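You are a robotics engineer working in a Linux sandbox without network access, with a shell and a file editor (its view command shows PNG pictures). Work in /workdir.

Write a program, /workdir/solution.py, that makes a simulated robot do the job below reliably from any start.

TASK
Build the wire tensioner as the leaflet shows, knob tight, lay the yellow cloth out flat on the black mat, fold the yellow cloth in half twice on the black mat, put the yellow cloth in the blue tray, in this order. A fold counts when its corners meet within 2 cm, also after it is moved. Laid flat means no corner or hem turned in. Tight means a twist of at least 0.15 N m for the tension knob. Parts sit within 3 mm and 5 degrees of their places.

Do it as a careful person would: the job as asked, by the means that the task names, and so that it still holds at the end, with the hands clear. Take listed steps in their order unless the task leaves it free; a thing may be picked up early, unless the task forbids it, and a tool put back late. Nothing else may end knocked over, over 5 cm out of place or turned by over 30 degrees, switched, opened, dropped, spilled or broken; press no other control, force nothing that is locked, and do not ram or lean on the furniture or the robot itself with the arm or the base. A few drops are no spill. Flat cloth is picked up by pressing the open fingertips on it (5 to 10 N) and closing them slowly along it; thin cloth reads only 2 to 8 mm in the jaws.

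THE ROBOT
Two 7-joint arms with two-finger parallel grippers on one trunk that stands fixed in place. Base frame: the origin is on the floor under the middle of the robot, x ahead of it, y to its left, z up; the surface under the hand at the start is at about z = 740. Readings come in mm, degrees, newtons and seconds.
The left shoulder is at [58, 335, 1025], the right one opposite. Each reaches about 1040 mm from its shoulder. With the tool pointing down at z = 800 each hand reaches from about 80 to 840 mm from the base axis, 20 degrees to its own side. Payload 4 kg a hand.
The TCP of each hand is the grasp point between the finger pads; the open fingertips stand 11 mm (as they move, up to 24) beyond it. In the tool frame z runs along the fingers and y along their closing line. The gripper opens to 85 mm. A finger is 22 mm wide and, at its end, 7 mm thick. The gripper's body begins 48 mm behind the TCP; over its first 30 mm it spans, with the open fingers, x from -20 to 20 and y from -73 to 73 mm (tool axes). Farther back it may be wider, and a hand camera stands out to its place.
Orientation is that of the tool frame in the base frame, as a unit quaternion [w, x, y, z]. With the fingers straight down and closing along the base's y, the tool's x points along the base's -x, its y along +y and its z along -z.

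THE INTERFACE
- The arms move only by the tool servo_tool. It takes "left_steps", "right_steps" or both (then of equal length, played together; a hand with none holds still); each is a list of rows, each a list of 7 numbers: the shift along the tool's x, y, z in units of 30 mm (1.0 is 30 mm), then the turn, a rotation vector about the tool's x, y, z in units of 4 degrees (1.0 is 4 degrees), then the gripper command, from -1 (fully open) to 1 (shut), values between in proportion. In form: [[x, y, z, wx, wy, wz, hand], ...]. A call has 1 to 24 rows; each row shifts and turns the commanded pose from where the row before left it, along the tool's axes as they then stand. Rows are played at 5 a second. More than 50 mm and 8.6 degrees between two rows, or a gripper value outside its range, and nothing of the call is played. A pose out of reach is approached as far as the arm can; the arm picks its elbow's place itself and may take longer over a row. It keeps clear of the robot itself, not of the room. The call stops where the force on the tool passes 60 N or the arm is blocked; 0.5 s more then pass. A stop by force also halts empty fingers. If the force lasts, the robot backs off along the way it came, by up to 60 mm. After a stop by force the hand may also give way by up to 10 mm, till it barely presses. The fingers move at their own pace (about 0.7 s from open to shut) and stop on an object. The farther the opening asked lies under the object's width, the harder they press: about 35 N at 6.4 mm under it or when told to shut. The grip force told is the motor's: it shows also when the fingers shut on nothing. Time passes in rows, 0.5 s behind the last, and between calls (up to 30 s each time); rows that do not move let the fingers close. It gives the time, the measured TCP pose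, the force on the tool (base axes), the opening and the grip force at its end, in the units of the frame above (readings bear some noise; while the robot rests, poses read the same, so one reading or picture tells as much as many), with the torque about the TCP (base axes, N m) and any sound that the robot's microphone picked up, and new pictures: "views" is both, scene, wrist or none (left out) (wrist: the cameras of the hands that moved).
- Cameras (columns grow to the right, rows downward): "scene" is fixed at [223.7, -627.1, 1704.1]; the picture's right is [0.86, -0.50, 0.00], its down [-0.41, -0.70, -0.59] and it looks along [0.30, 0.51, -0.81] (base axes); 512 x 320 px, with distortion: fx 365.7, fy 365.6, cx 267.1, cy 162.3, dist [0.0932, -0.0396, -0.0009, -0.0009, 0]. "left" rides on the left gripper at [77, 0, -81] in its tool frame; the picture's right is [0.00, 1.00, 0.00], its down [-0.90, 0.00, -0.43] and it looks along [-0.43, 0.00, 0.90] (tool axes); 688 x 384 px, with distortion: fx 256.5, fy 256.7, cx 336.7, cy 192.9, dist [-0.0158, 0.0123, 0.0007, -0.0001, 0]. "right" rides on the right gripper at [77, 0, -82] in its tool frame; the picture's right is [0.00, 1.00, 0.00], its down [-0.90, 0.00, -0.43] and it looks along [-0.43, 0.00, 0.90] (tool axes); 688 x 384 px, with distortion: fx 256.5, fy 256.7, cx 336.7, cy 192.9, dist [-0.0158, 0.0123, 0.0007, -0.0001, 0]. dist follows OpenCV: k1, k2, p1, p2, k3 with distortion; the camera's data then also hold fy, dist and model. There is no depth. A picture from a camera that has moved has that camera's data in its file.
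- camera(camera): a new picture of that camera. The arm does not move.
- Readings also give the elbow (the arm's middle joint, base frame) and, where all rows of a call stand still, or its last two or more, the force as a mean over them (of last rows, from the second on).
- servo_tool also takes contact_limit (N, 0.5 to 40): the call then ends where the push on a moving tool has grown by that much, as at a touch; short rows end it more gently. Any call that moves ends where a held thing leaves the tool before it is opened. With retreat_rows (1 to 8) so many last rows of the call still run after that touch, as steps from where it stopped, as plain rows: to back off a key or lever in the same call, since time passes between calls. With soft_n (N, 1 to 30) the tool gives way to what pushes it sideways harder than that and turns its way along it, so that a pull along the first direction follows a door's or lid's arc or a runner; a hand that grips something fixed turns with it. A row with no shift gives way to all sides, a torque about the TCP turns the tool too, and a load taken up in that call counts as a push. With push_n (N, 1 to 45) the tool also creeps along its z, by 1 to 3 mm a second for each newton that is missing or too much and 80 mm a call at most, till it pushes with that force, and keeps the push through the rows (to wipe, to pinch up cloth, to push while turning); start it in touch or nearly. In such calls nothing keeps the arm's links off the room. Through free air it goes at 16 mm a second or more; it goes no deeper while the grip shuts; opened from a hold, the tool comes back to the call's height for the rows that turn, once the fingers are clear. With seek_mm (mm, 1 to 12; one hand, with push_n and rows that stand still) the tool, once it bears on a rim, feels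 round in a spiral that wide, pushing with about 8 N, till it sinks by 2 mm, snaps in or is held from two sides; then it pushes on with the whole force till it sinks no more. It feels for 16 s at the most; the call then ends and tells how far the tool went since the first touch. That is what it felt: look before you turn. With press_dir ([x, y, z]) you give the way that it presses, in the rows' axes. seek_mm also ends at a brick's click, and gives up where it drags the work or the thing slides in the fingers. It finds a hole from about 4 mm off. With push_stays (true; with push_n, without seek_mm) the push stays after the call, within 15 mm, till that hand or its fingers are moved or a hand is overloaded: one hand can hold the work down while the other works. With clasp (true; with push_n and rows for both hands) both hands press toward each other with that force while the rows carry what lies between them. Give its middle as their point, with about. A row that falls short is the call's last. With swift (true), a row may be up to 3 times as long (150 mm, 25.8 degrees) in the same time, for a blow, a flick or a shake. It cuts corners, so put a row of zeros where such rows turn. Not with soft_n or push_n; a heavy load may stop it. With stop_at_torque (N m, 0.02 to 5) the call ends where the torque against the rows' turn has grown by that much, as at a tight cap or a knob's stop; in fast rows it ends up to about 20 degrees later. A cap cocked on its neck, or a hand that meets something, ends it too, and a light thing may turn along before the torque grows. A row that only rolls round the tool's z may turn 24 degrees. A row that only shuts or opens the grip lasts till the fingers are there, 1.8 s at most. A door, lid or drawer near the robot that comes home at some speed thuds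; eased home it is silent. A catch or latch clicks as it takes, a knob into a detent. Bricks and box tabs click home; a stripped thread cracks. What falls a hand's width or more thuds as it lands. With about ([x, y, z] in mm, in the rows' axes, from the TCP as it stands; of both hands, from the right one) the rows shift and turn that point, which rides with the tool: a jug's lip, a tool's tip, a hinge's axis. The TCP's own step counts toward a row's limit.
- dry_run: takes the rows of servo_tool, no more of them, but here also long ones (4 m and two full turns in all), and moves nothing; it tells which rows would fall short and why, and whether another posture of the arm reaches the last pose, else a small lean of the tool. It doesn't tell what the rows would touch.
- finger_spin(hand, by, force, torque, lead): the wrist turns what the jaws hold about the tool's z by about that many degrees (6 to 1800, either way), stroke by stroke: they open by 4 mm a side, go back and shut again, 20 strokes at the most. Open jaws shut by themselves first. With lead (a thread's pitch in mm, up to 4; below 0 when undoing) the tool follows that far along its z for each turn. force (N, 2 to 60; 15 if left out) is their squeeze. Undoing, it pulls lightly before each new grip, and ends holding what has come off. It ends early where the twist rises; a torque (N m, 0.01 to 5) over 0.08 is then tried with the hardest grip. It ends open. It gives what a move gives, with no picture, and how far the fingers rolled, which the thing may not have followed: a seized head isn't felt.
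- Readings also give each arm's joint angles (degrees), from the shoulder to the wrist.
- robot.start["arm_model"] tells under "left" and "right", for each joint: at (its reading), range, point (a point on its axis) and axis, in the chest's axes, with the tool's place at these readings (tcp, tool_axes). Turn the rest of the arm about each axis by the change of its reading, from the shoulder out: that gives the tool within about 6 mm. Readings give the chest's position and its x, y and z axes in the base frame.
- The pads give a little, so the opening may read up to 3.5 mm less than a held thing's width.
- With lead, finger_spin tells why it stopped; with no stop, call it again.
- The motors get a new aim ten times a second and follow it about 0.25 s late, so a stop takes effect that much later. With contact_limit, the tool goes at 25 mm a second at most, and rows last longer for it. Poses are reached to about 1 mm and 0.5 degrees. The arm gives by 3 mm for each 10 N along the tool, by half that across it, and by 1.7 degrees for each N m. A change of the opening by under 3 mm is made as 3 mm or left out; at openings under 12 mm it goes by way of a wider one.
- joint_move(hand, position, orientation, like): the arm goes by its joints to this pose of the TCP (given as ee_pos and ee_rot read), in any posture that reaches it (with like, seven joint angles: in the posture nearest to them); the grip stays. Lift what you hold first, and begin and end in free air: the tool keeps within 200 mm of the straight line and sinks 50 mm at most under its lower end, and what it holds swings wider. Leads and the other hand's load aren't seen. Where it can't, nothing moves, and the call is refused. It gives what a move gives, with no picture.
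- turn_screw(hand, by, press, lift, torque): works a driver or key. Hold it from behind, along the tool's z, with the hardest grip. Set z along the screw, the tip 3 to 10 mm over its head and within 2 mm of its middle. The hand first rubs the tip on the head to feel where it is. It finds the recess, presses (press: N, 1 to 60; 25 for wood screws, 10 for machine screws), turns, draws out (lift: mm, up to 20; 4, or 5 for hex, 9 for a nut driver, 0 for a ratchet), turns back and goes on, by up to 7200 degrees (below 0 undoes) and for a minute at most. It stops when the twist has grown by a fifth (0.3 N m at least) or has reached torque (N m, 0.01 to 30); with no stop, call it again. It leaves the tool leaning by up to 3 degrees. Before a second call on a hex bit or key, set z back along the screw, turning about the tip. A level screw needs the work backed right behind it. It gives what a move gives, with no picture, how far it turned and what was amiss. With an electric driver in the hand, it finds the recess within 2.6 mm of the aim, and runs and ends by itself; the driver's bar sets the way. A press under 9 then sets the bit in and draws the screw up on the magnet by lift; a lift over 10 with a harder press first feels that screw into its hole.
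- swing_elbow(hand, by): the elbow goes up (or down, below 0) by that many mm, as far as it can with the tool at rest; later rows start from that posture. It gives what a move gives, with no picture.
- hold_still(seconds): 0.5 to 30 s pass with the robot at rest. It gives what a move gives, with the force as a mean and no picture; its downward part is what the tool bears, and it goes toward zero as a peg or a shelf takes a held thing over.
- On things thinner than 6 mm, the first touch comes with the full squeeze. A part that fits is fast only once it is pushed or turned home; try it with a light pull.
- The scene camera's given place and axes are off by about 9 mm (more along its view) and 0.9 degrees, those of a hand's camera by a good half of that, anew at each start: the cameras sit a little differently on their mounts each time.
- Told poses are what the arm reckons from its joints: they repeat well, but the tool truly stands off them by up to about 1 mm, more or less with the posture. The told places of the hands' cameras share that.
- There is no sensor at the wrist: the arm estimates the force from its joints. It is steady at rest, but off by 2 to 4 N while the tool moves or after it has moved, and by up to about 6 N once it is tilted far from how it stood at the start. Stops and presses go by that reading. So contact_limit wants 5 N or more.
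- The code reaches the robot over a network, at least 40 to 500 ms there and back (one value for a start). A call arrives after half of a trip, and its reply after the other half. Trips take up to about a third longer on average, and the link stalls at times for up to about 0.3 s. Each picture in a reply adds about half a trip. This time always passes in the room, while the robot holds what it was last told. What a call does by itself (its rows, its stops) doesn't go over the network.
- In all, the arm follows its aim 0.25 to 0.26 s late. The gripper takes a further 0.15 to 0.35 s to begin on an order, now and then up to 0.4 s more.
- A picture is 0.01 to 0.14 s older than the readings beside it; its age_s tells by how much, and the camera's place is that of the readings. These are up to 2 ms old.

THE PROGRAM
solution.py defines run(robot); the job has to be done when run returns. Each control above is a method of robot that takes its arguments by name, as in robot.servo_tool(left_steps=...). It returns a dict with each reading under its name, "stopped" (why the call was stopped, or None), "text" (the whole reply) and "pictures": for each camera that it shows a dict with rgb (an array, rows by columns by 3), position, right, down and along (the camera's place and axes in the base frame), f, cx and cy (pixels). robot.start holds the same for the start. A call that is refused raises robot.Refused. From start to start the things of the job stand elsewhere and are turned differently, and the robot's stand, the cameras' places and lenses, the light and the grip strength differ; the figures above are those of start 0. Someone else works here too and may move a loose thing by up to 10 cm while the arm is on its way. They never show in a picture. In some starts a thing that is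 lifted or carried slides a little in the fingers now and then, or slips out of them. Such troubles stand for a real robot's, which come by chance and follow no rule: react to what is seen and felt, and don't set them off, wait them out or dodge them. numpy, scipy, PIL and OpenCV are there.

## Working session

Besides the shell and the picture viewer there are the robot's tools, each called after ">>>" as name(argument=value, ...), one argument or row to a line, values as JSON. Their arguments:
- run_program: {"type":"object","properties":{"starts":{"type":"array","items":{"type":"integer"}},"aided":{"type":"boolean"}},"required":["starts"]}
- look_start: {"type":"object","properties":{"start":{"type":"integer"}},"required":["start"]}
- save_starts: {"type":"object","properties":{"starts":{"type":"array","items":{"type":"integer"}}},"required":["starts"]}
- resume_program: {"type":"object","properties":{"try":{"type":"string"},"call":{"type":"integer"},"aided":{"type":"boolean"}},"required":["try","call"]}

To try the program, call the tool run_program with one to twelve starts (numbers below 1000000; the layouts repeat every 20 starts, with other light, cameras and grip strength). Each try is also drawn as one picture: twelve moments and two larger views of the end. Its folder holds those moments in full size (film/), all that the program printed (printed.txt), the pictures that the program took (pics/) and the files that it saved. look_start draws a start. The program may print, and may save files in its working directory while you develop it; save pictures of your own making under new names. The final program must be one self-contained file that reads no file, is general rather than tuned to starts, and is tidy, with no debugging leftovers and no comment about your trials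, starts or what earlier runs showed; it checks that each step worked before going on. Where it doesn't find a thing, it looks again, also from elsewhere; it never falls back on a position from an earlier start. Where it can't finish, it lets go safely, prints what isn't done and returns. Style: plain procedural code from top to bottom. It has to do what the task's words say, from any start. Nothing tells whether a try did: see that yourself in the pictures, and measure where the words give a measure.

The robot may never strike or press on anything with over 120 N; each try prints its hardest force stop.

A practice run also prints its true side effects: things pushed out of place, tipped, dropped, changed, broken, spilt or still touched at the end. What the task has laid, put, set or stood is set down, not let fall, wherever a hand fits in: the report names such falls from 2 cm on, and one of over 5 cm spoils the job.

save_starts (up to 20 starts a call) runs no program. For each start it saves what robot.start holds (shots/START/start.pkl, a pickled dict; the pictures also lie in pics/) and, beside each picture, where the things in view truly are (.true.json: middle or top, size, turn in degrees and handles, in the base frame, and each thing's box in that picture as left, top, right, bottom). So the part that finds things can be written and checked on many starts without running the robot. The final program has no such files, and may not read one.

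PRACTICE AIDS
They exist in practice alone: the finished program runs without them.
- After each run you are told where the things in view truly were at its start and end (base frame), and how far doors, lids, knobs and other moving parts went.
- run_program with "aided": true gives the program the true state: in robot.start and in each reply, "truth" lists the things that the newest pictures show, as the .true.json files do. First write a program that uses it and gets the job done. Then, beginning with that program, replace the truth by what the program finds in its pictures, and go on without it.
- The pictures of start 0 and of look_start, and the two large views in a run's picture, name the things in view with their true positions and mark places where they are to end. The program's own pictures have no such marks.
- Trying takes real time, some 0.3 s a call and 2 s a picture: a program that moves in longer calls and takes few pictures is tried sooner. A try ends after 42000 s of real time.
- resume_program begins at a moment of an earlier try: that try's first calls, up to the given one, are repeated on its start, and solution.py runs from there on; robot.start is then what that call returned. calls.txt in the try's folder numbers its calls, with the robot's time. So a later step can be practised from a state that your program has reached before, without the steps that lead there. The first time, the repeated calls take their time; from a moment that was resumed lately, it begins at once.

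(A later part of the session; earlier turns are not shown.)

View /workdir/tmp/all_scene.png

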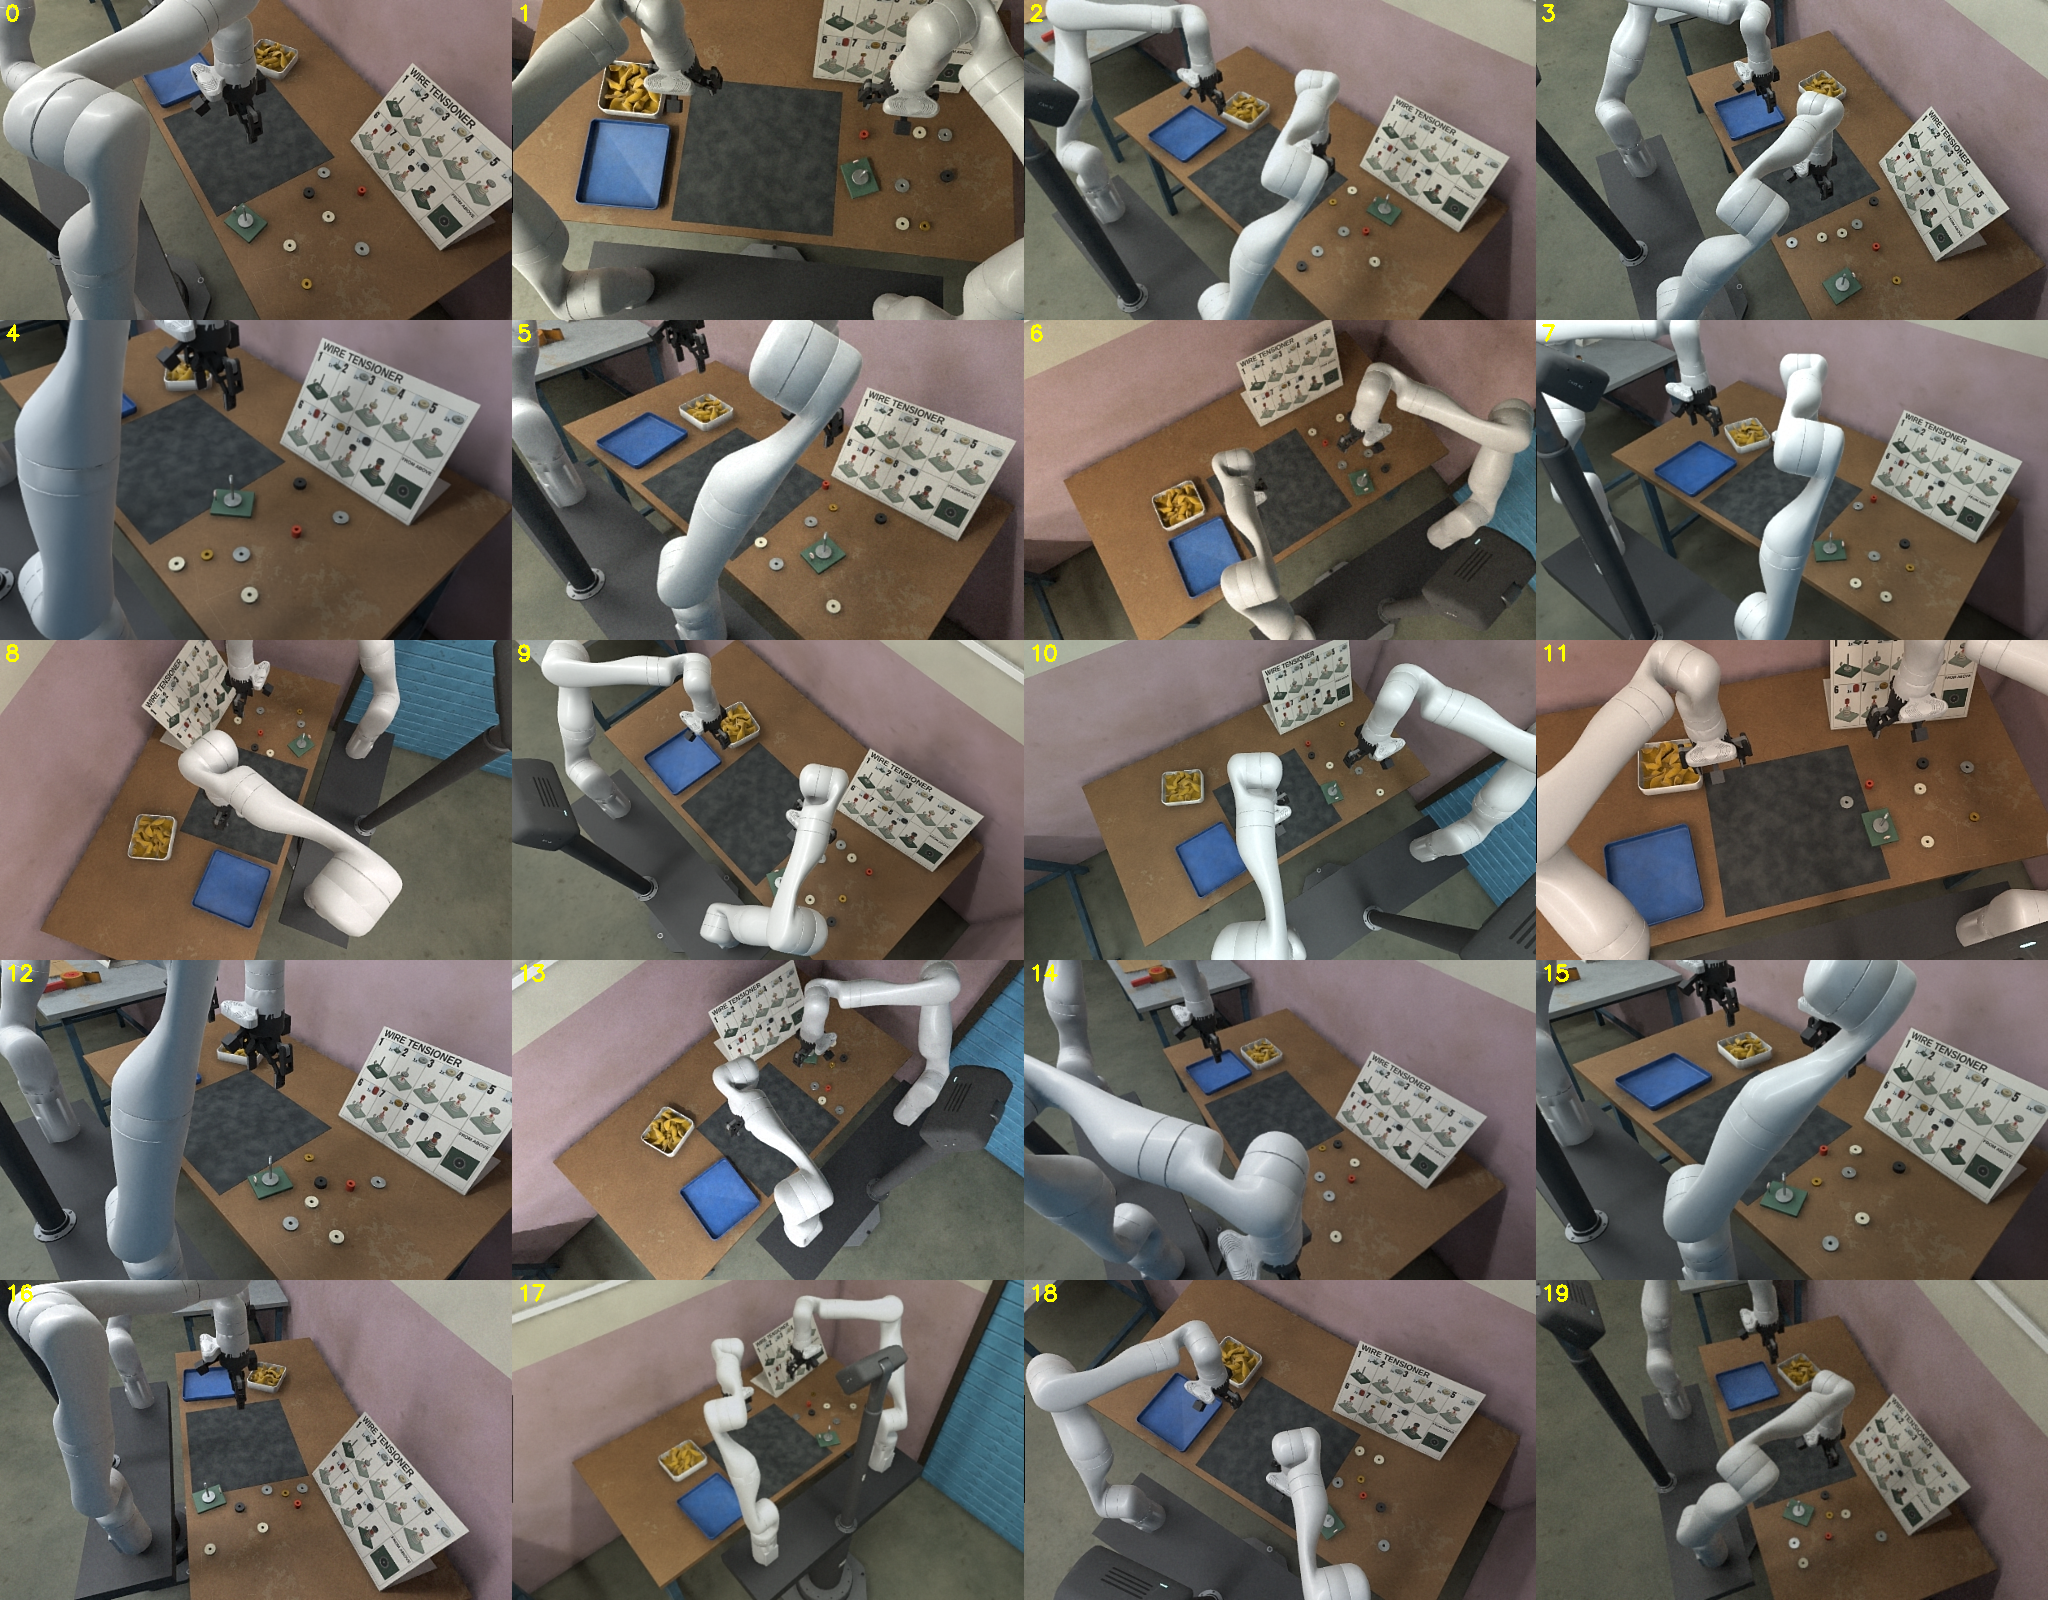

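```bash
cd /workdir && python3 -c "
import json,pickle
for i in range(20):
    d={}
    for cam in ['scene','left','right']:
        for t in json.load(open(f'shots/{i}/pics/000_{cam}.true.json'))['things']:
            d[(t['name'],tuple(t.get('centre',t.get('top'))))]=t
    s=pickle.load(open(f'shots/{i}/start.pkl','rb'))
    print('==',i,s['left_ee_pos'],s['left_ee_rot'],s['right_ee_pos'],s['right_ee_rot'],s['chest position'])
    for k,t in sorted(d.items()):
        print('   ',t['name'],k[1],t.get('size'),t.get('yaw'),t.get('tilt'),t.get('own_corners',''))
"
```

```text
== 0 [470.8, 270.7, 1049.4] [0.0, 0.0, 1.0, 0.0] [440.3, -132.0, 1096.7] [0.0, 0.0, 1.0, 0.0] [-0.1, 0.2, 1024.6]
    black mat (545.0, 100.0, 742.0) [440.0, 420.0] -90.0 None 
    blue tray (470.0, 471.0, 752.0) [220.0, 240.0, 25.0] -89.0 0 
    buffer sleeve (743.0, -267.0, 751.0) [22.0, 21.0, 22.0] 164.0 0 
    felt pad (470.0, -303.0, 745.0) [34.0, 34.0, 10.0] 131.0 0 
    felt pad (611.0, -285.0, 745.0) [34.0, 34.0, 10.0] 156.0 0 
    pressure disc (634.0, -407.0, 744.0) [38.0, 38.0, 8.0] 159.0 0 
    pressure disc (688.0, -153.0, 744.0) [38.0, 38.0, 8.0] 79.0 0 
    tension knob (607.0, -191.0, 748.0) [34.0, 32.0, 16.0] -126.0 0 
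    tensioner foot (398.0, -181.0, 791.0) [100.0, 80.0, 103.0] -71.0 0 
    thrust collar (453.0, -411.0, 744.0) [26.0, 26.0, 9.0] 44.0 0 
    tray (470.0, 471.0, 744.0) [214.0, 234.0] -89.0 None 
    yellow cloth (811.0, 379.0, 760.0) None None None [[813.0, 460.0, 781.0], [708.0, 413.0, 745.0], [788.0, 282.0, 776.0], [894.0, 334.0, 745.0]]
== 1 [507.4, 196.1, 1029.9] [0.001, 0.0, 1.0, 0.0] [491.9, -232.2, 1069.4] [0.001, 0.0, 1.0, 0.001] [-0.0, -0.0, 1024.7]
    black mat (445.0, 50.0, 742.0) [440.0, 420.0] -90.0 None 
    blue tray (377.0, 417.0, 752.0) [220.0, 240.0, 25.0] -89.0 0 
    buffer sleeve (527.0, -237.0, 751.0) [22.0, 21.0, 22.0] 157.0 0 
    felt pad (288.0, -354.0, 745.0) [34.0, 34.0, 10.0] 46.0 0 
    felt pad (550.0, -394.0, 745.0) [34.0, 34.0, 10.0] 79.0 0 
    pressure disc (393.0, -350.0, 744.0) [38.0, 38.0, 8.0] 137.0 0 
    pressure disc (550.0, -464.0, 744.0) [38.0, 38.0, 8.0] 156.0 0 
    tension knob (431.0, -470.0, 748.0) [34.0, 32.0, 16.0] 67.0 0 
    tensioner foot (402.0, -233.0, 791.0) [100.0, 80.0, 103.0] -157.0 0 
    tensioner leaflet (781.0, -292.0, 873.0) [420.0, 193.0, 265.0] -92.0 0 
    thrust collar (288.0, -413.0, 744.0) [26.0, 26.0, 9.0] -134.0 0 
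    tray (377.0, 417.0, 744.0) [214.0, 234.0] -89.0 None 
    white tub (592.0, 426.0, 760.0) [170.0, 150.0, 40.0] -90.0 0 
    yellow cloth (593.0, 425.0, 760.0) None None None [[636.0, 494.0, 781.0], [523.0, 507.0, 745.0], [524.0, 354.0, 776.0], [641.0, 344.0, 745.0]]
== 2 [483.2, 248.5, 1020.7] [0.0, 0.0, 1.0, 0.0] [503.2, -204.4, 1043.9] [0.0, 0.0, 1.0, 0.0] [0.0, -0.2, 1024.6]
    black mat (545.0, 50.0, 742.0) [440.0, 420.0] -90.0 None 
    blue tray (473.0, 447.0, 752.0) [220.0, 240.0, 25.0] -84.0 0 
    buffer sleeve (615.0, -361.0, 751.0) [22.0, 21.0, 22.0] -172.0 0 
    felt pad (549.0, -450.0, 745.0) [34.0, 34.0, 10.0] -151.0 0 
    felt pad (720.0, -216.0, 745.0) [34.0, 34.0, 10.0] -149.0 0 
    pressure disc (447.0, -293.0, 744.0) [38.0, 38.0, 8.0] -89.0 0 
    pressure disc (565.0, -306.0, 744.0) [38.0, 38.0, 8.0] -170.0 0 
    tension knob (371.0, -294.0, 748.0) [34.0, 32.0, 16.0] -21.0 0 
    tensioner foot (730.0, -352.0, 791.0) [100.0, 80.0, 103.0] -84.0 0 
    thrust collar (632.0, -200.0, 744.0) [26.0, 26.0, 9.0] -26.0 0 
    tray (473.0, 447.0, 744.0) [214.0, 234.0] -84.0 None 
    white tub (720.0, 377.0, 760.0) [170.0, 150.0, 40.0] -79.0 0 
    yellow cloth (722.0, 377.0, 760.0) None None None [[750.0, 453.0, 781.0], [636.0, 443.0, 745.0], [669.0, 293.0, 776.0], [785.0, 308.0, 745.0]]
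== 3 [514.3, 176.6, 1025.8] [0.0, 0.0, 1.0, -0.002] [506.5, -197.2, 1025.2] [0.001, 0.0, 1.0, 0.0] [0.0, 0.1, 1024.6]
    black mat (595.0, 50.0, 742.0) [440.0, 420.0] -90.0 None 
    blue tray (522.0, 398.0, 752.0) [220.0, 240.0, 25.0] -91.0 0 
    buffer sleeve (655.0, -356.0, 751.0) [22.0, 21.0, 22.0] -46.0 0 
    felt pad (515.0, -241.0, 745.0) [34.0, 34.0, 10.0] 12.0 0 
    felt pad (583.0, -259.0, 745.0) [34.0, 34.0, 10.0] -68.0 0 
    pressure disc (415.0, -210.0, 744.0) [38.0, 38.0, 8.0] -37.0 0 
    pressure disc (647.0, -254.0, 744.0) [38.0, 38.0, 8.0] 130.0 0 
    tension knob (749.0, -205.0, 748.0) [34.0, 32.0, 16.0] -91.0 0 
    tensioner foot (490.0, -413.0, 791.0) [100.0, 80.0, 103.0] -176.0 0 
    thrust collar (652.0, -477.0, 744.0) [26.0, 26.0, 9.0] 154.0 0 
    tray (522.0, 398.0, 744.0) [214.0, 234.0] -91.0 None 
    yellow cloth (859.0, 369.0, 760.0) None None None [[889.0, 444.0, 781.0], [775.0, 437.0, 745.0], [804.0, 286.0, 776.0], [921.0, 298.0, 745.0]]
== 4 [413.6, 201.3, 1075.0] [0.0, 0.0, 1.0, 0.0] [435.3, -147.4, 1068.9] [0.0, -0.001, 1.0, 0.0] [0.0, -0.0, 1024.9]
    black mat (445.0, 100.0, 742.0) [440.0, 420.0] -90.0 None 
    blue tray (351.0, 457.0, 752.0) [220.0, 240.0, 25.0] -91.0 0 
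    buffer sleeve (503.0, -319.0, 751.0) [22.0, 21.0, 22.0] 49.0 0 
    felt pad (251.0, -208.0, 745.0) [34.0, 34.0, 10.0] -72.0 0 
    felt pad (322.0, -369.0, 745.0) [34.0, 34.0, 10.0] 55.0 0 
    pressure disc (372.0, -280.0, 744.0) [38.0, 38.0, 8.0] -3.0 0 
    pressure disc (615.0, -355.0, 744.0) [38.0, 38.0, 8.0] 159.0 0 
    tension knob (619.0, -211.0, 748.0) [34.0, 32.0, 16.0] 51.0 0 
    tensioner foot (449.0, -151.0, 793.0) [100.0, 80.0, 103.0] -47.0 1 
    tensioner leaflet (800.0, -258.0, 873.0) [420.0, 193.0, 265.0] -87.0 0 
    thrust collar (314.0, -231.0, 744.0) [26.0, 26.0, 9.0] -3.0 0 
    tray (351.0, 457.0, 744.0) [214.0, 234.0] -91.0 None 
    yellow cloth (699.0, 408.0, 760.0) None None None [[774.0, 438.0, 781.0], [691.0, 516.0, 745.0], [601.0, 392.0, 776.0], [690.0, 315.0, 745.0]]
== 5 [441.5, 127.5, 1114.8] [0.0, 0.0, 1.0, 0.0] [462.8, -285.2, 1076.5] [0.001, 0.001, 1.0, 0.0] [-0.0, -0.0, 1025.0]
    black mat (445.0, 0.0, 742.0) [440.0, 420.0] -90.0 None 
    buffer sleeve (630.0, -233.0, 751.0) [22.0, 21.0, 22.0] -5.0 0 
    felt pad (314.0, -499.0, 745.0) [34.0, 34.0, 10.0] 151.0 0 
    felt pad (328.0, -237.0, 745.0) [34.0, 34.0, 10.0] 141.0 0 
    pressure disc (308.0, -316.0, 744.0) [38.0, 38.0, 8.0] -61.0 0 
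    pressure disc (483.0, -291.0, 744.0) [38.0, 38.0, 8.0] 178.0 0 
    tension knob (632.0, -436.0, 748.0) [34.0, 32.0, 16.0] 125.0 0 
    tensioner foot (416.0, -389.0, 791.0) [100.0, 80.0, 103.0] -11.0 0 
    tensioner leaflet (794.0, -417.0, 873.0) [420.0, 193.0, 265.0] -87.0 0 
    thrust collar (573.0, -306.0, 744.0) [26.0, 26.0, 9.0] -107.0 0 
    tray (366.0, 401.0, 744.0) [214.0, 234.0] -83.0 None 
    yellow cloth (627.0, 359.0, 760.0) None None None [[671.0, 427.0, 781.0], [558.0, 443.0, 745.0], [556.0, 290.0, 776.0], [673.0, 278.0, 745.0]]
== 6 [486.4, 241.9, 1029.8] [0.0, 0.001, 1.0, 0.0] [437.6, -141.4, 1121.9] [0.0, 0.0, 1.0, -0.001] [-0.1, 0.1, 1024.9]
    black mat (545.0, 100.0, 742.0) [440.0, 420.0] -90.0 None 
    blue tray (474.0, 465.0, 752.0) [220.0, 240.0, 25.0] -96.0 0 
    buffer sleeve (622.0, -183.0, 751.0) [22.0, 21.0, 22.0] 45.0 0 
    felt pad (689.0, -308.0, 745.0) [34.0, 34.0, 10.0] 39.0 0 
    felt pad (696.0, -168.0, 745.0) [34.0, 34.0, 10.0] -150.0 0 
    pressure disc (487.0, -310.0, 744.0) [38.0, 38.0, 8.0] 32.0 0 
    pressure disc (503.0, -188.0, 744.0) [38.0, 38.0, 8.0] 84.0 0 
    tension knob (392.0, -325.0, 748.0) [34.0, 32.0, 16.0] 127.0 0 
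    tensioner foot (398.0, -208.0, 791.0) [100.0, 80.0, 103.0] -16.0 0 
    thrust collar (594.0, -267.0, 744.0) [26.0, 26.0, 9.0] -107.0 0 
    tray (474.0, 465.0, 744.0) [214.0, 234.0] -96.0 None 
    white tub (706.0, 458.0, 760.0) [170.0, 150.0, 40.0] -95.0 0 
    yellow cloth (707.0, 457.0, 760.0) None None None [[756.0, 522.0, 781.0], [644.0, 546.0, 745.0], [632.0, 393.0, 776.0], [748.0, 373.0, 745.0]]
== 7 [414.1, 200.6, 1090.9] [0.001, 0.0, 1.0, 0.0] [430.6, -160.8, 1085.4] [0.0, 0.0, 1.0, 0.0] [-0.1, 0.0, 1024.5]
    black mat (595.0, 50.0, 742.0) [440.0, 420.0] -90.0 None 
    blue tray (502.0, 408.0, 752.0) [220.0, 240.0, 25.0] -91.0 0 
    buffer sleeve (775.0, -232.0, 751.0) [22.0, 21.0, 22.0] 165.0 0 
    felt pad (431.0, -367.0, 745.0) [34.0, 34.0, 10.0] 151.0 0 
    felt pad (447.0, -463.0, 745.0) [34.0, 34.0, 10.0] -173.0 0 
    pressure disc (556.0, -361.0, 744.0) [38.0, 38.0, 8.0] -122.0 0 
    pressure disc (716.0, -202.0, 744.0) [38.0, 38.0, 8.0] 176.0 0 
    tension knob (659.0, -416.0, 748.0) [34.0, 32.0, 16.0] 99.0 0 
    tensioner foot (486.0, -234.0, 791.0) [100.0, 80.0, 103.0] 132.0 0 
    thrust collar (585.0, -473.0, 744.0) [26.0, 26.0, 9.0] -74.0 0 
    tray (502.0, 408.0, 744.0) [214.0, 234.0] -91.0 None 
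    yellow cloth (771.0, 382.0, 760.0) None None None [[839.0, 426.0, 781.0], [742.0, 486.0, 745.0], [679.0, 346.0, 776.0], [781.0, 289.0, 745.0]]
== 8 [415.3, 198.1, 1092.0] [0.0, 0.0, 1.0, 0.0] [512.1, -181.5, 1047.5] [0.0, 0.0, 1.0, -0.001] [0.0, 0.1, 1024.8]
    black mat (445.0, 50.0, 742.0) [440.0, 420.0] -90.0 None 
    blue tray (369.0, 403.0, 752.0) [220.0, 240.0, 25.0] -91.0 0 
    buffer sleeve (493.0, -266.0, 751.0) [22.0, 21.0, 22.0] 159.0 0 
    felt pad (419.0, -187.0, 746.0) [34.0, 34.0, 10.0] 84.0 4 
    felt pad (616.0, -297.0, 745.0) [34.0, 34.0, 10.0] -73.0 0 
    pressure disc (332.0, -376.0, 744.0) [38.0, 38.0, 8.0] -38.0 0 
    pressure disc (535.0, -383.0, 744.0) [38.0, 38.0, 8.0] -142.0 0 
    tension knob (493.0, -190.0, 748.0) [34.0, 32.0, 16.0] 89.0 0 
    tensioner foot (299.0, -270.0, 791.0) [100.0, 80.0, 103.0] 57.0 0 
    tensioner leaflet (791.0, -278.0, 873.0) [420.0, 193.0, 265.0] -96.0 0 
    thrust collar (358.0, -438.0, 744.0) [26.0, 26.0, 9.0] 125.0 0 
    tray (369.0, 403.0, 744.0) [214.0, 234.0] -91.0 None 
    yellow cloth (733.0, 326.0, 760.0) None None None [[756.0, 403.0, 781.0], [643.0, 388.0, 745.0], [684.0, 240.0, 776.0], [799.0, 260.0, 745.0]]
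== 9 [441.1, 129.4, 1067.8] [0.0, 0.001, 1.0, -0.001] [433.5, -328.2, 1128.3] [0.001, 0.001, 1.0, 0.0] [0.1, -0.0, 1024.7]
    black mat (445.0, -50.0, 742.0) [440.0, 420.0] -90.0 None 
    blue tray (368.0, 315.0, 752.0) [220.0, 240.0, 25.0] -93.0 0 
    buffer sleeve (570.0, -521.0, 751.0) [22.0, 21.0, 22.0] -25.0 0 
    felt pad (344.0, -442.0, 745.0) [34.0, 34.0, 10.0] 28.0 0 
    felt pad (567.0, -441.0, 745.0) [34.0, 34.0, 10.0] 128.0 0 
    pressure disc (482.0, -363.0, 744.0) [38.0, 38.0, 8.0] -120.0 0 
    pressure disc (574.0, -379.0, 744.0) [38.0, 38.0, 8.0] -83.0 0 
    tension knob (344.0, -547.0, 748.0) [34.0, 32.0, 16.0] 75.0 0 
    tensioner foot (307.0, -328.0, 793.0) [100.0, 80.0, 103.0] -114.0 1 
    thrust collar (432.0, -520.0, 744.0) [26.0, 26.0, 9.0] 115.0 0 
    tray (368.0, 315.0, 744.0) [214.0, 234.0] -93.0 None 
    white tub (634.0, 287.0, 760.0) [170.0, 150.0, 40.0] -102.0 0 
    yellow cloth (635.0, 286.0, 760.0) None None None [[691.0, 345.0, 781.0], [583.0, 381.0, 745.0], [553.0, 231.0, 776.0], [666.0, 198.0, 745.0]]
== 10 [418.9, 190.1, 1123.3] [0.0, 0.001, 1.0, 0.0] [427.8, -167.0, 1123.0] [0.0, -0.002, 1.0, -0.001] [0.2, 0.1, 1024.8]
    black mat (545.0, 100.0, 742.0) [440.0, 420.0] -90.0 None 
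    buffer sleeve (736.0, -186.0, 751.0) [22.0, 21.0, 22.0] -16.0 0 
    felt pad (356.0, -339.0, 745.0) [34.0, 34.0, 10.0] 144.0 0 
    felt pad (588.0, -216.0, 745.0) [34.0, 34.0, 10.0] 177.0 0 
    pressure disc (494.0, -319.0, 744.0) [38.0, 38.0, 8.0] 139.0 0 
    pressure disc (525.0, -419.0, 744.0) [38.0, 38.0, 8.0] -177.0 0 
    tension knob (676.0, -169.0, 748.0) [34.0, 32.0, 16.0] -130.0 0 
    tensioner foot (468.0, -150.0, 793.0) [100.0, 80.0, 103.0] -10.0 1 
    thrust collar (748.0, -394.0, 744.0) [26.0, 26.0, 9.0] -44.0 0 
    tray (477.0, 448.0, 744.0) [214.0, 234.0] -89.0 None 
    yellow cloth (824.0, 419.0, 760.0) None None None [[891.0, 464.0, 781.0], [793.0, 523.0, 745.0], [732.0, 382.0, 776.0], [835.0, 326.0, 745.0]]
== 11 [507.7, 193.5, 1026.2] [0.0, 0.0, 1.0, 0.0] [502.1, -207.4, 1041.3] [-0.001, 0.001, 1.0, 0.0] [0.0, -0.1, 1024.8]
    black mat (445.0, 50.0, 742.0) [440.0, 420.0] -90.0 None 
    blue tray (378.0, 431.0, 752.0) [220.0, 240.0, 25.0] -87.0 0 
    buffer sleeve (507.0, -191.0, 751.0) [22.0, 21.0, 22.0] 63.0 0 
    felt pad (308.0, -296.0, 745.0) [34.0, 34.0, 10.0] -94.0 0 
    felt pad (464.0, -330.0, 745.0) [34.0, 34.0, 10.0] 40.0 0 
    pressure disc (470.0, -114.0, 746.0) [38.0, 38.0, 8.0] 4.0 0 
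    pressure disc (500.0, -486.0, 744.0) [38.0, 38.0, 8.0] 14.0 0 
    tension knob (540.0, -365.0, 748.0) [34.0, 32.0, 16.0] 173.0 0 
    tensioner foot (377.0, -185.0, 793.0) [100.0, 80.0, 103.0] 1.0 2 
    tensioner leaflet (786.0, -353.0, 873.0) [420.0, 193.0, 265.0] -97.0 0 
    thrust collar (348.0, -447.0, 744.0) [26.0, 26.0, 9.0] 102.0 0 
    tray (378.0, 431.0, 744.0) [214.0, 234.0] -87.0 None 
    white tub (687.0, 353.0, 760.0) [170.0, 150.0, 40.0] -95.0 0 
    yellow cloth (688.0, 352.0, 760.0) None None None [[736.0, 417.0, 781.0], [624.0, 439.0, 745.0], [613.0, 286.0, 776.0], [730.0, 268.0, 745.0]]
== 12 [504.0, 202.6, 1043.9] [0.0, 0.0, 1.0, 0.0] [416.5, -195.6, 1071.7] [0.001, 0.0, 1.0, 0.001] [-0.3, 0.0, 1024.7]
    black mat (495.0, 50.0, 742.0) [440.0, 420.0] -90.0 None 
    blue tray (417.0, 417.0, 752.0) [220.0, 240.0, 25.0] -96.0 0 
    buffer sleeve (563.0, -366.0, 751.0) [22.0, 21.0, 22.0] 67.0 0 
    felt pad (426.0, -445.0, 745.0) [34.0, 34.0, 10.0] -41.0 0 
    felt pad (451.0, -339.0, 745.0) [34.0, 34.0, 10.0] -40.0 0 
    pressure disc (368.0, -351.0, 744.0) [38.0, 38.0, 8.0] -94.0 0 
    pressure disc (633.0, -401.0, 744.0) [38.0, 38.0, 8.0] -124.0 0 
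    tension knob (513.0, -309.0, 748.0) [34.0, 32.0, 16.0] 173.0 0 
    tensioner foot (411.0, -223.0, 791.0) [100.0, 80.0, 103.0] -16.0 0 
    thrust collar (556.0, -221.0, 744.0) [26.0, 26.0, 9.0] -55.0 0 
    tray (417.0, 417.0, 744.0) [214.0, 234.0] -96.0 None 
    white tub (757.0, 366.0, 760.0) [170.0, 150.0, 40.0] -59.0 0 
    yellow cloth (759.0, 366.0, 760.0) None None None [[760.0, 447.0, 781.0], [656.0, 399.0, 745.0], [736.0, 269.0, 776.0], [841.0, 322.0, 745.0]]
== 13 [396.8, 232.8, 1125.7] [0.0, 0.0, 1.0, 0.0] [444.5, -116.7, 1034.4] [-0.001, 0.0, 1.0, 0.0] [0.0, -0.1, 1024.9]
    black mat (445.0, 100.0, 742.0) [440.0, 420.0] -90.0 None 
    blue tray (371.0, 449.0, 752.0) [220.0, 240.0, 25.0] -98.0 0 
    buffer sleeve (372.0, -198.0, 751.0) [22.0, 21.0, 22.0] 7.0 0 
    felt pad (355.0, -140.0, 745.0) [34.0, 34.0, 10.0] -130.0 0 
    felt pad (510.0, -389.0, 745.0) [34.0, 34.0, 10.0] 39.0 0 
    pressure disc (271.0, -157.0, 744.0) [38.0, 38.0, 8.0] 4.0 0 
    pressure disc (424.0, -169.0, 744.0) [38.0, 38.0, 8.0] 81.0 0 
    tension knob (420.0, -361.0, 748.0) [34.0, 32.0, 16.0] -113.0 0 
    tensioner foot (551.0, -276.0, 791.0) [100.0, 80.0, 103.0] 122.0 0 
    tensioner leaflet (780.0, -209.0, 873.0) [420.0, 193.0, 265.0] -99.0 0 
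    thrust collar (437.0, -300.0, 744.0) [26.0, 26.0, 9.0] -31.0 0 
    tray (371.0, 449.0, 744.0) [214.0, 234.0] -98.0 None 
    yellow cloth (720.0, 406.0, 760.0) None None None [[746.0, 483.0, 781.0], [632.0, 470.0, 745.0], [669.0, 321.0, 776.0], [785.0, 339.0, 745.0]]
== 14 [448.1, 103.3, 1063.2] [0.0, 0.0, 1.0, 0.0] [291.7, -589.3, 1092.1] [0.001, -0.001, 1.0, -0.001] [0.0, 0.0, 1024.7]
    black mat (595.0, 0.0, 742.0) [440.0, 420.0] -90.0 None 
    blue tray (526.0, 374.0, 752.0) [220.0, 240.0, 25.0] -86.0 0 
    buffer sleeve (679.0, -408.0, 751.0) [22.0, 21.0, 22.0] -51.0 0 
    felt pad (513.0, -531.0, 745.0) [34.0, 34.0, 10.0] 113.0 0 
    felt pad (735.0, -361.0, 745.0) [34.0, 34.0, 10.0] 47.0 0 
    pressure disc (577.0, -414.0, 744.0) [38.0, 38.0, 8.0] 88.0 0 
    pressure disc (594.0, -339.0, 744.0) [38.0, 38.0, 8.0] -137.0 0 
    tension knob (735.0, -263.0, 748.0) [34.0, 32.0, 16.0] -120.0 0 
    tensioner foot (469.0, -342.0, 791.0) [100.0, 80.0, 103.0] -137.0 0 
    thrust collar (675.0, -245.0, 744.0) [26.0, 26.0, 9.0] 8.0 0 
    tray (526.0, 374.0, 744.0) [214.0, 234.0] -86.0 None 
    yellow cloth (756.0, 369.0, 760.0) None None None [[794.0, 441.0, 781.0], [679.0, 446.0, 745.0], [692.0, 293.0, 776.0], [810.0, 292.0, 745.0]]
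== 15 [447.3, 106.6, 1060.1] [0.0, 0.0, 1.0, 0.0] [470.8, -271.4, 1071.6] [0.0, 0.001, 1.0, 0.0] [0.1, -0.1, 1024.9]
    black mat (445.0, 0.0, 742.0) [440.0, 420.0] -90.0 None 
    blue tray (378.0, 378.0, 752.0) [220.0, 240.0, 25.0] -87.0 0 
    buffer sleeve (505.0, -233.0, 751.0) [22.0, 21.0, 22.0] -129.0 0 
    felt pad (401.0, -449.0, 745.0) [34.0, 34.0, 10.0] 71.0 0 
    felt pad (575.0, -293.0, 745.0) [34.0, 34.0, 10.0] -100.0 0 
    pressure disc (297.0, -438.0, 744.0) [38.0, 38.0, 8.0] 42.0 0 
    pressure disc (495.0, -333.0, 744.0) [38.0, 38.0, 8.0] -114.0 0 
    tension knob (604.0, -419.0, 748.0) [34.0, 32.0, 16.0] 144.0 0 
    tensioner foot (311.0, -273.0, 793.0) [100.0, 80.0, 103.0] -67.0 1 
    tensioner leaflet (777.0, -443.0, 873.0) [420.0, 193.0, 265.0] -97.0 0 
    thrust collar (410.0, -293.0, 744.0) [26.0, 26.0, 9.0] -27.0 0 
    tray (378.0, 378.0, 744.0) [214.0, 234.0] -87.0 None 
    yellow cloth (691.0, 329.0, 760.0) None None None [[744.0, 391.0, 781.0], [634.0, 421.0, 745.0], [612.0, 269.0, 776.0], [727.0, 243.0, 745.0]]
== 16 [499.2, 214.3, 1052.9] [0.0, 0.0, 1.0, 0.0] [426.1, -173.9, 1124.2] [0.0, 0.0, 1.0, 0.001] [0.0, 0.0, 1024.8]
    black mat (445.0, 0.0, 742.0) [440.0, 420.0] -90.0 None 
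    blue tray (358.0, 389.0, 752.0) [220.0, 240.0, 25.0] -95.0 0 
    buffer sleeve (577.0, -331.0, 751.0) [22.0, 21.0, 22.0] 101.0 0 
    felt pad (276.0, -416.0, 745.0) [34.0, 34.0, 10.0] 69.0 0 
    felt pad (445.0, -384.0, 745.0) [34.0, 34.0, 10.0] -32.0 0 
    pressure disc (490.0, -249.0, 744.0) [38.0, 38.0, 8.0] 120.0 0 
    pressure disc (613.0, -270.0, 744.0) [38.0, 38.0, 8.0] 158.0 0 
    tension knob (386.0, -297.0, 748.0) [34.0, 32.0, 16.0] 92.0 0 
    tensioner foot (290.0, -242.0, 793.0) [100.0, 80.0, 103.0] -170.0 2 
    thrust collar (549.0, -277.0, 744.0) [26.0, 26.0, 9.0] -5.0 0 
    tray (358.0, 389.0, 744.0) [214.0, 234.0] -95.0 None 
    white tub (631.0, 364.0, 760.0) [170.0, 150.0, 40.0] -122.0 0 
    yellow cloth (632.0, 363.0, 760.0) None None None [[704.0, 399.0, 781.0], [615.0, 470.0, 745.0], [536.0, 339.0, 776.0], [630.0, 269.0, 745.0]]
== 17 [432.0, 154.7, 1092.5] [0.0, 0.001, 1.0, 0.0] [490.5, -235.1, 1044.8] [0.0, 0.001, 1.0, 0.001] [-0.0, 0.1, 1025.0]
    black mat (445.0, 0.0, 742.0) [440.0, 420.0] -90.0 None 
    blue tray (356.0, 356.0, 752.0) [220.0, 240.0, 25.0] -87.0 0 
    buffer sleeve (528.0, -341.0, 751.0) [22.0, 21.0, 22.0] -96.0 0 
    felt pad (374.0, -502.0, 745.0) [34.0, 34.0, 10.0] 114.0 0 
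    felt pad (461.0, -403.0, 745.0) [34.0, 34.0, 10.0] 151.0 0 
    pressure disc (359.0, -368.0, 744.0) [38.0, 38.0, 8.0] 151.0 0 
    pressure disc (509.0, -240.0, 744.0) [38.0, 38.0, 8.0] 166.0 0 
    tension knob (478.0, -315.0, 748.0) [34.0, 32.0, 16.0] -139.0 0 
    tensioner foot (304.0, -254.0, 793.0) [100.0, 80.0, 103.0] -117.0 1 
    tensioner leaflet (795.0, -451.0, 873.0) [420.0, 193.0, 265.0] -83.0 0 
    thrust collar (570.0, -413.0, 744.0) [26.0, 26.0, 9.0] -173.0 0 
    tray (356.0, 356.0, 744.0) [214.0, 234.0] -87.0 None 
    white tub (631.0, 330.0, 760.0) [170.0, 150.0, 40.0] -90.0 0 
    yellow cloth (632.0, 329.0, 760.0) None None None [[674.0, 398.0, 781.0], [561.0, 411.0, 745.0], [564.0, 257.0, 776.0], [681.0, 249.0, 745.0]]
== 18 [467.6, 277.9, 1026.6] [0.001, 0.0, 1.0, 0.0] [373.0, -48.3, 1035.6] [0.0, 0.001, 1.0, 0.0] [0.1, -0.2, 1024.8]
    black mat (495.0, 100.0, 742.0) [440.0, 420.0] -90.0 None 
    blue tray (417.0, 484.0, 752.0) [220.0, 240.0, 25.0] -91.0 0 
    buffer sleeve (511.0, -238.0, 751.0) [22.0, 21.0, 22.0] -123.0 0 
    felt pad (647.0, -147.0, 745.0) [34.0, 34.0, 10.0] -157.0 0 
    felt pad (656.0, -221.0, 745.0) [34.0, 34.0, 10.0] 103.0 0 
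    pressure disc (404.0, -379.0, 744.0) [38.0, 38.0, 8.0] 67.0 0 
    pressure disc (505.0, -141.0, 744.0) [38.0, 38.0, 8.0] -20.0 0 
    tension knob (510.0, -309.0, 748.0) [34.0, 32.0, 16.0] -134.0 0 
    tensioner foot (370.0, -182.0, 791.0) [100.0, 80.0, 103.0] 68.0 0 
    thrust collar (559.0, -203.0, 744.0) [26.0, 26.0, 9.0] 25.0 0 
    tray (417.0, 484.0, 744.0) [214.0, 234.0] -91.0 None 
    white tub (690.0, 431.0, 760.0) [170.0, 150.0, 40.0] -91.0 0 
    yellow cloth (691.0, 430.0, 760.0) None None None [[734.0, 499.0, 781.0], [621.0, 513.0, 745.0], [622.0, 360.0, 776.0], [739.0, 350.0, 745.0]]
== 19 [431.8, 157.7, 1127.9] [0.0, 0.0, 1.0, 0.001] [484.4, -245.4, 1045.5] [0.0, 0.001, 1.0, 0.0] [0.1, 0.2, 1024.7]
    black mat (445.0, 0.0, 742.0) [440.0, 420.0] -90.0 None 
    blue tray (368.0, 369.0, 752.0) [220.0, 240.0, 25.0] -86.0 0 
    buffer sleeve (452.0, -411.0, 751.0) [22.0, 21.0, 22.0] -80.0 0 
    felt pad (337.0, -467.0, 745.0) [34.0, 34.0, 10.0] -81.0 0 
    felt pad (546.0, -353.0, 745.0) [34.0, 34.0, 10.0] -71.0 0 
    pressure disc (331.0, -391.0, 744.0) [38.0, 38.0, 8.0] 88.0 0 
    pressure disc (633.0, -472.0, 744.0) [38.0, 38.0, 8.0] 1.0 0 
    tension knob (501.0, -258.0, 748.0) [34.0, 32.0, 16.0] 170.0 0 
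    tensioner foot (384.0, -288.0, 791.0) [100.0, 80.0, 103.0] -42.0 0 
    tensioner leaflet (799.0, -282.0, 873.0) [420.0, 193.0, 265.0] -83.0 0 
    thrust collar (487.0, -337.0, 744.0) [26.0, 26.0, 9.0] -123.0 0 
    tray (368.0, 369.0, 744.0) [214.0, 234.0] -86.0 None 
    yellow cloth (621.0, 359.0, 760.0) None None None [[642.0, 438.0, 781.0], [530.0, 418.0, 745.0], [576.0, 271.0, 776.0], [690.0, 296.0, 745.0]]
```

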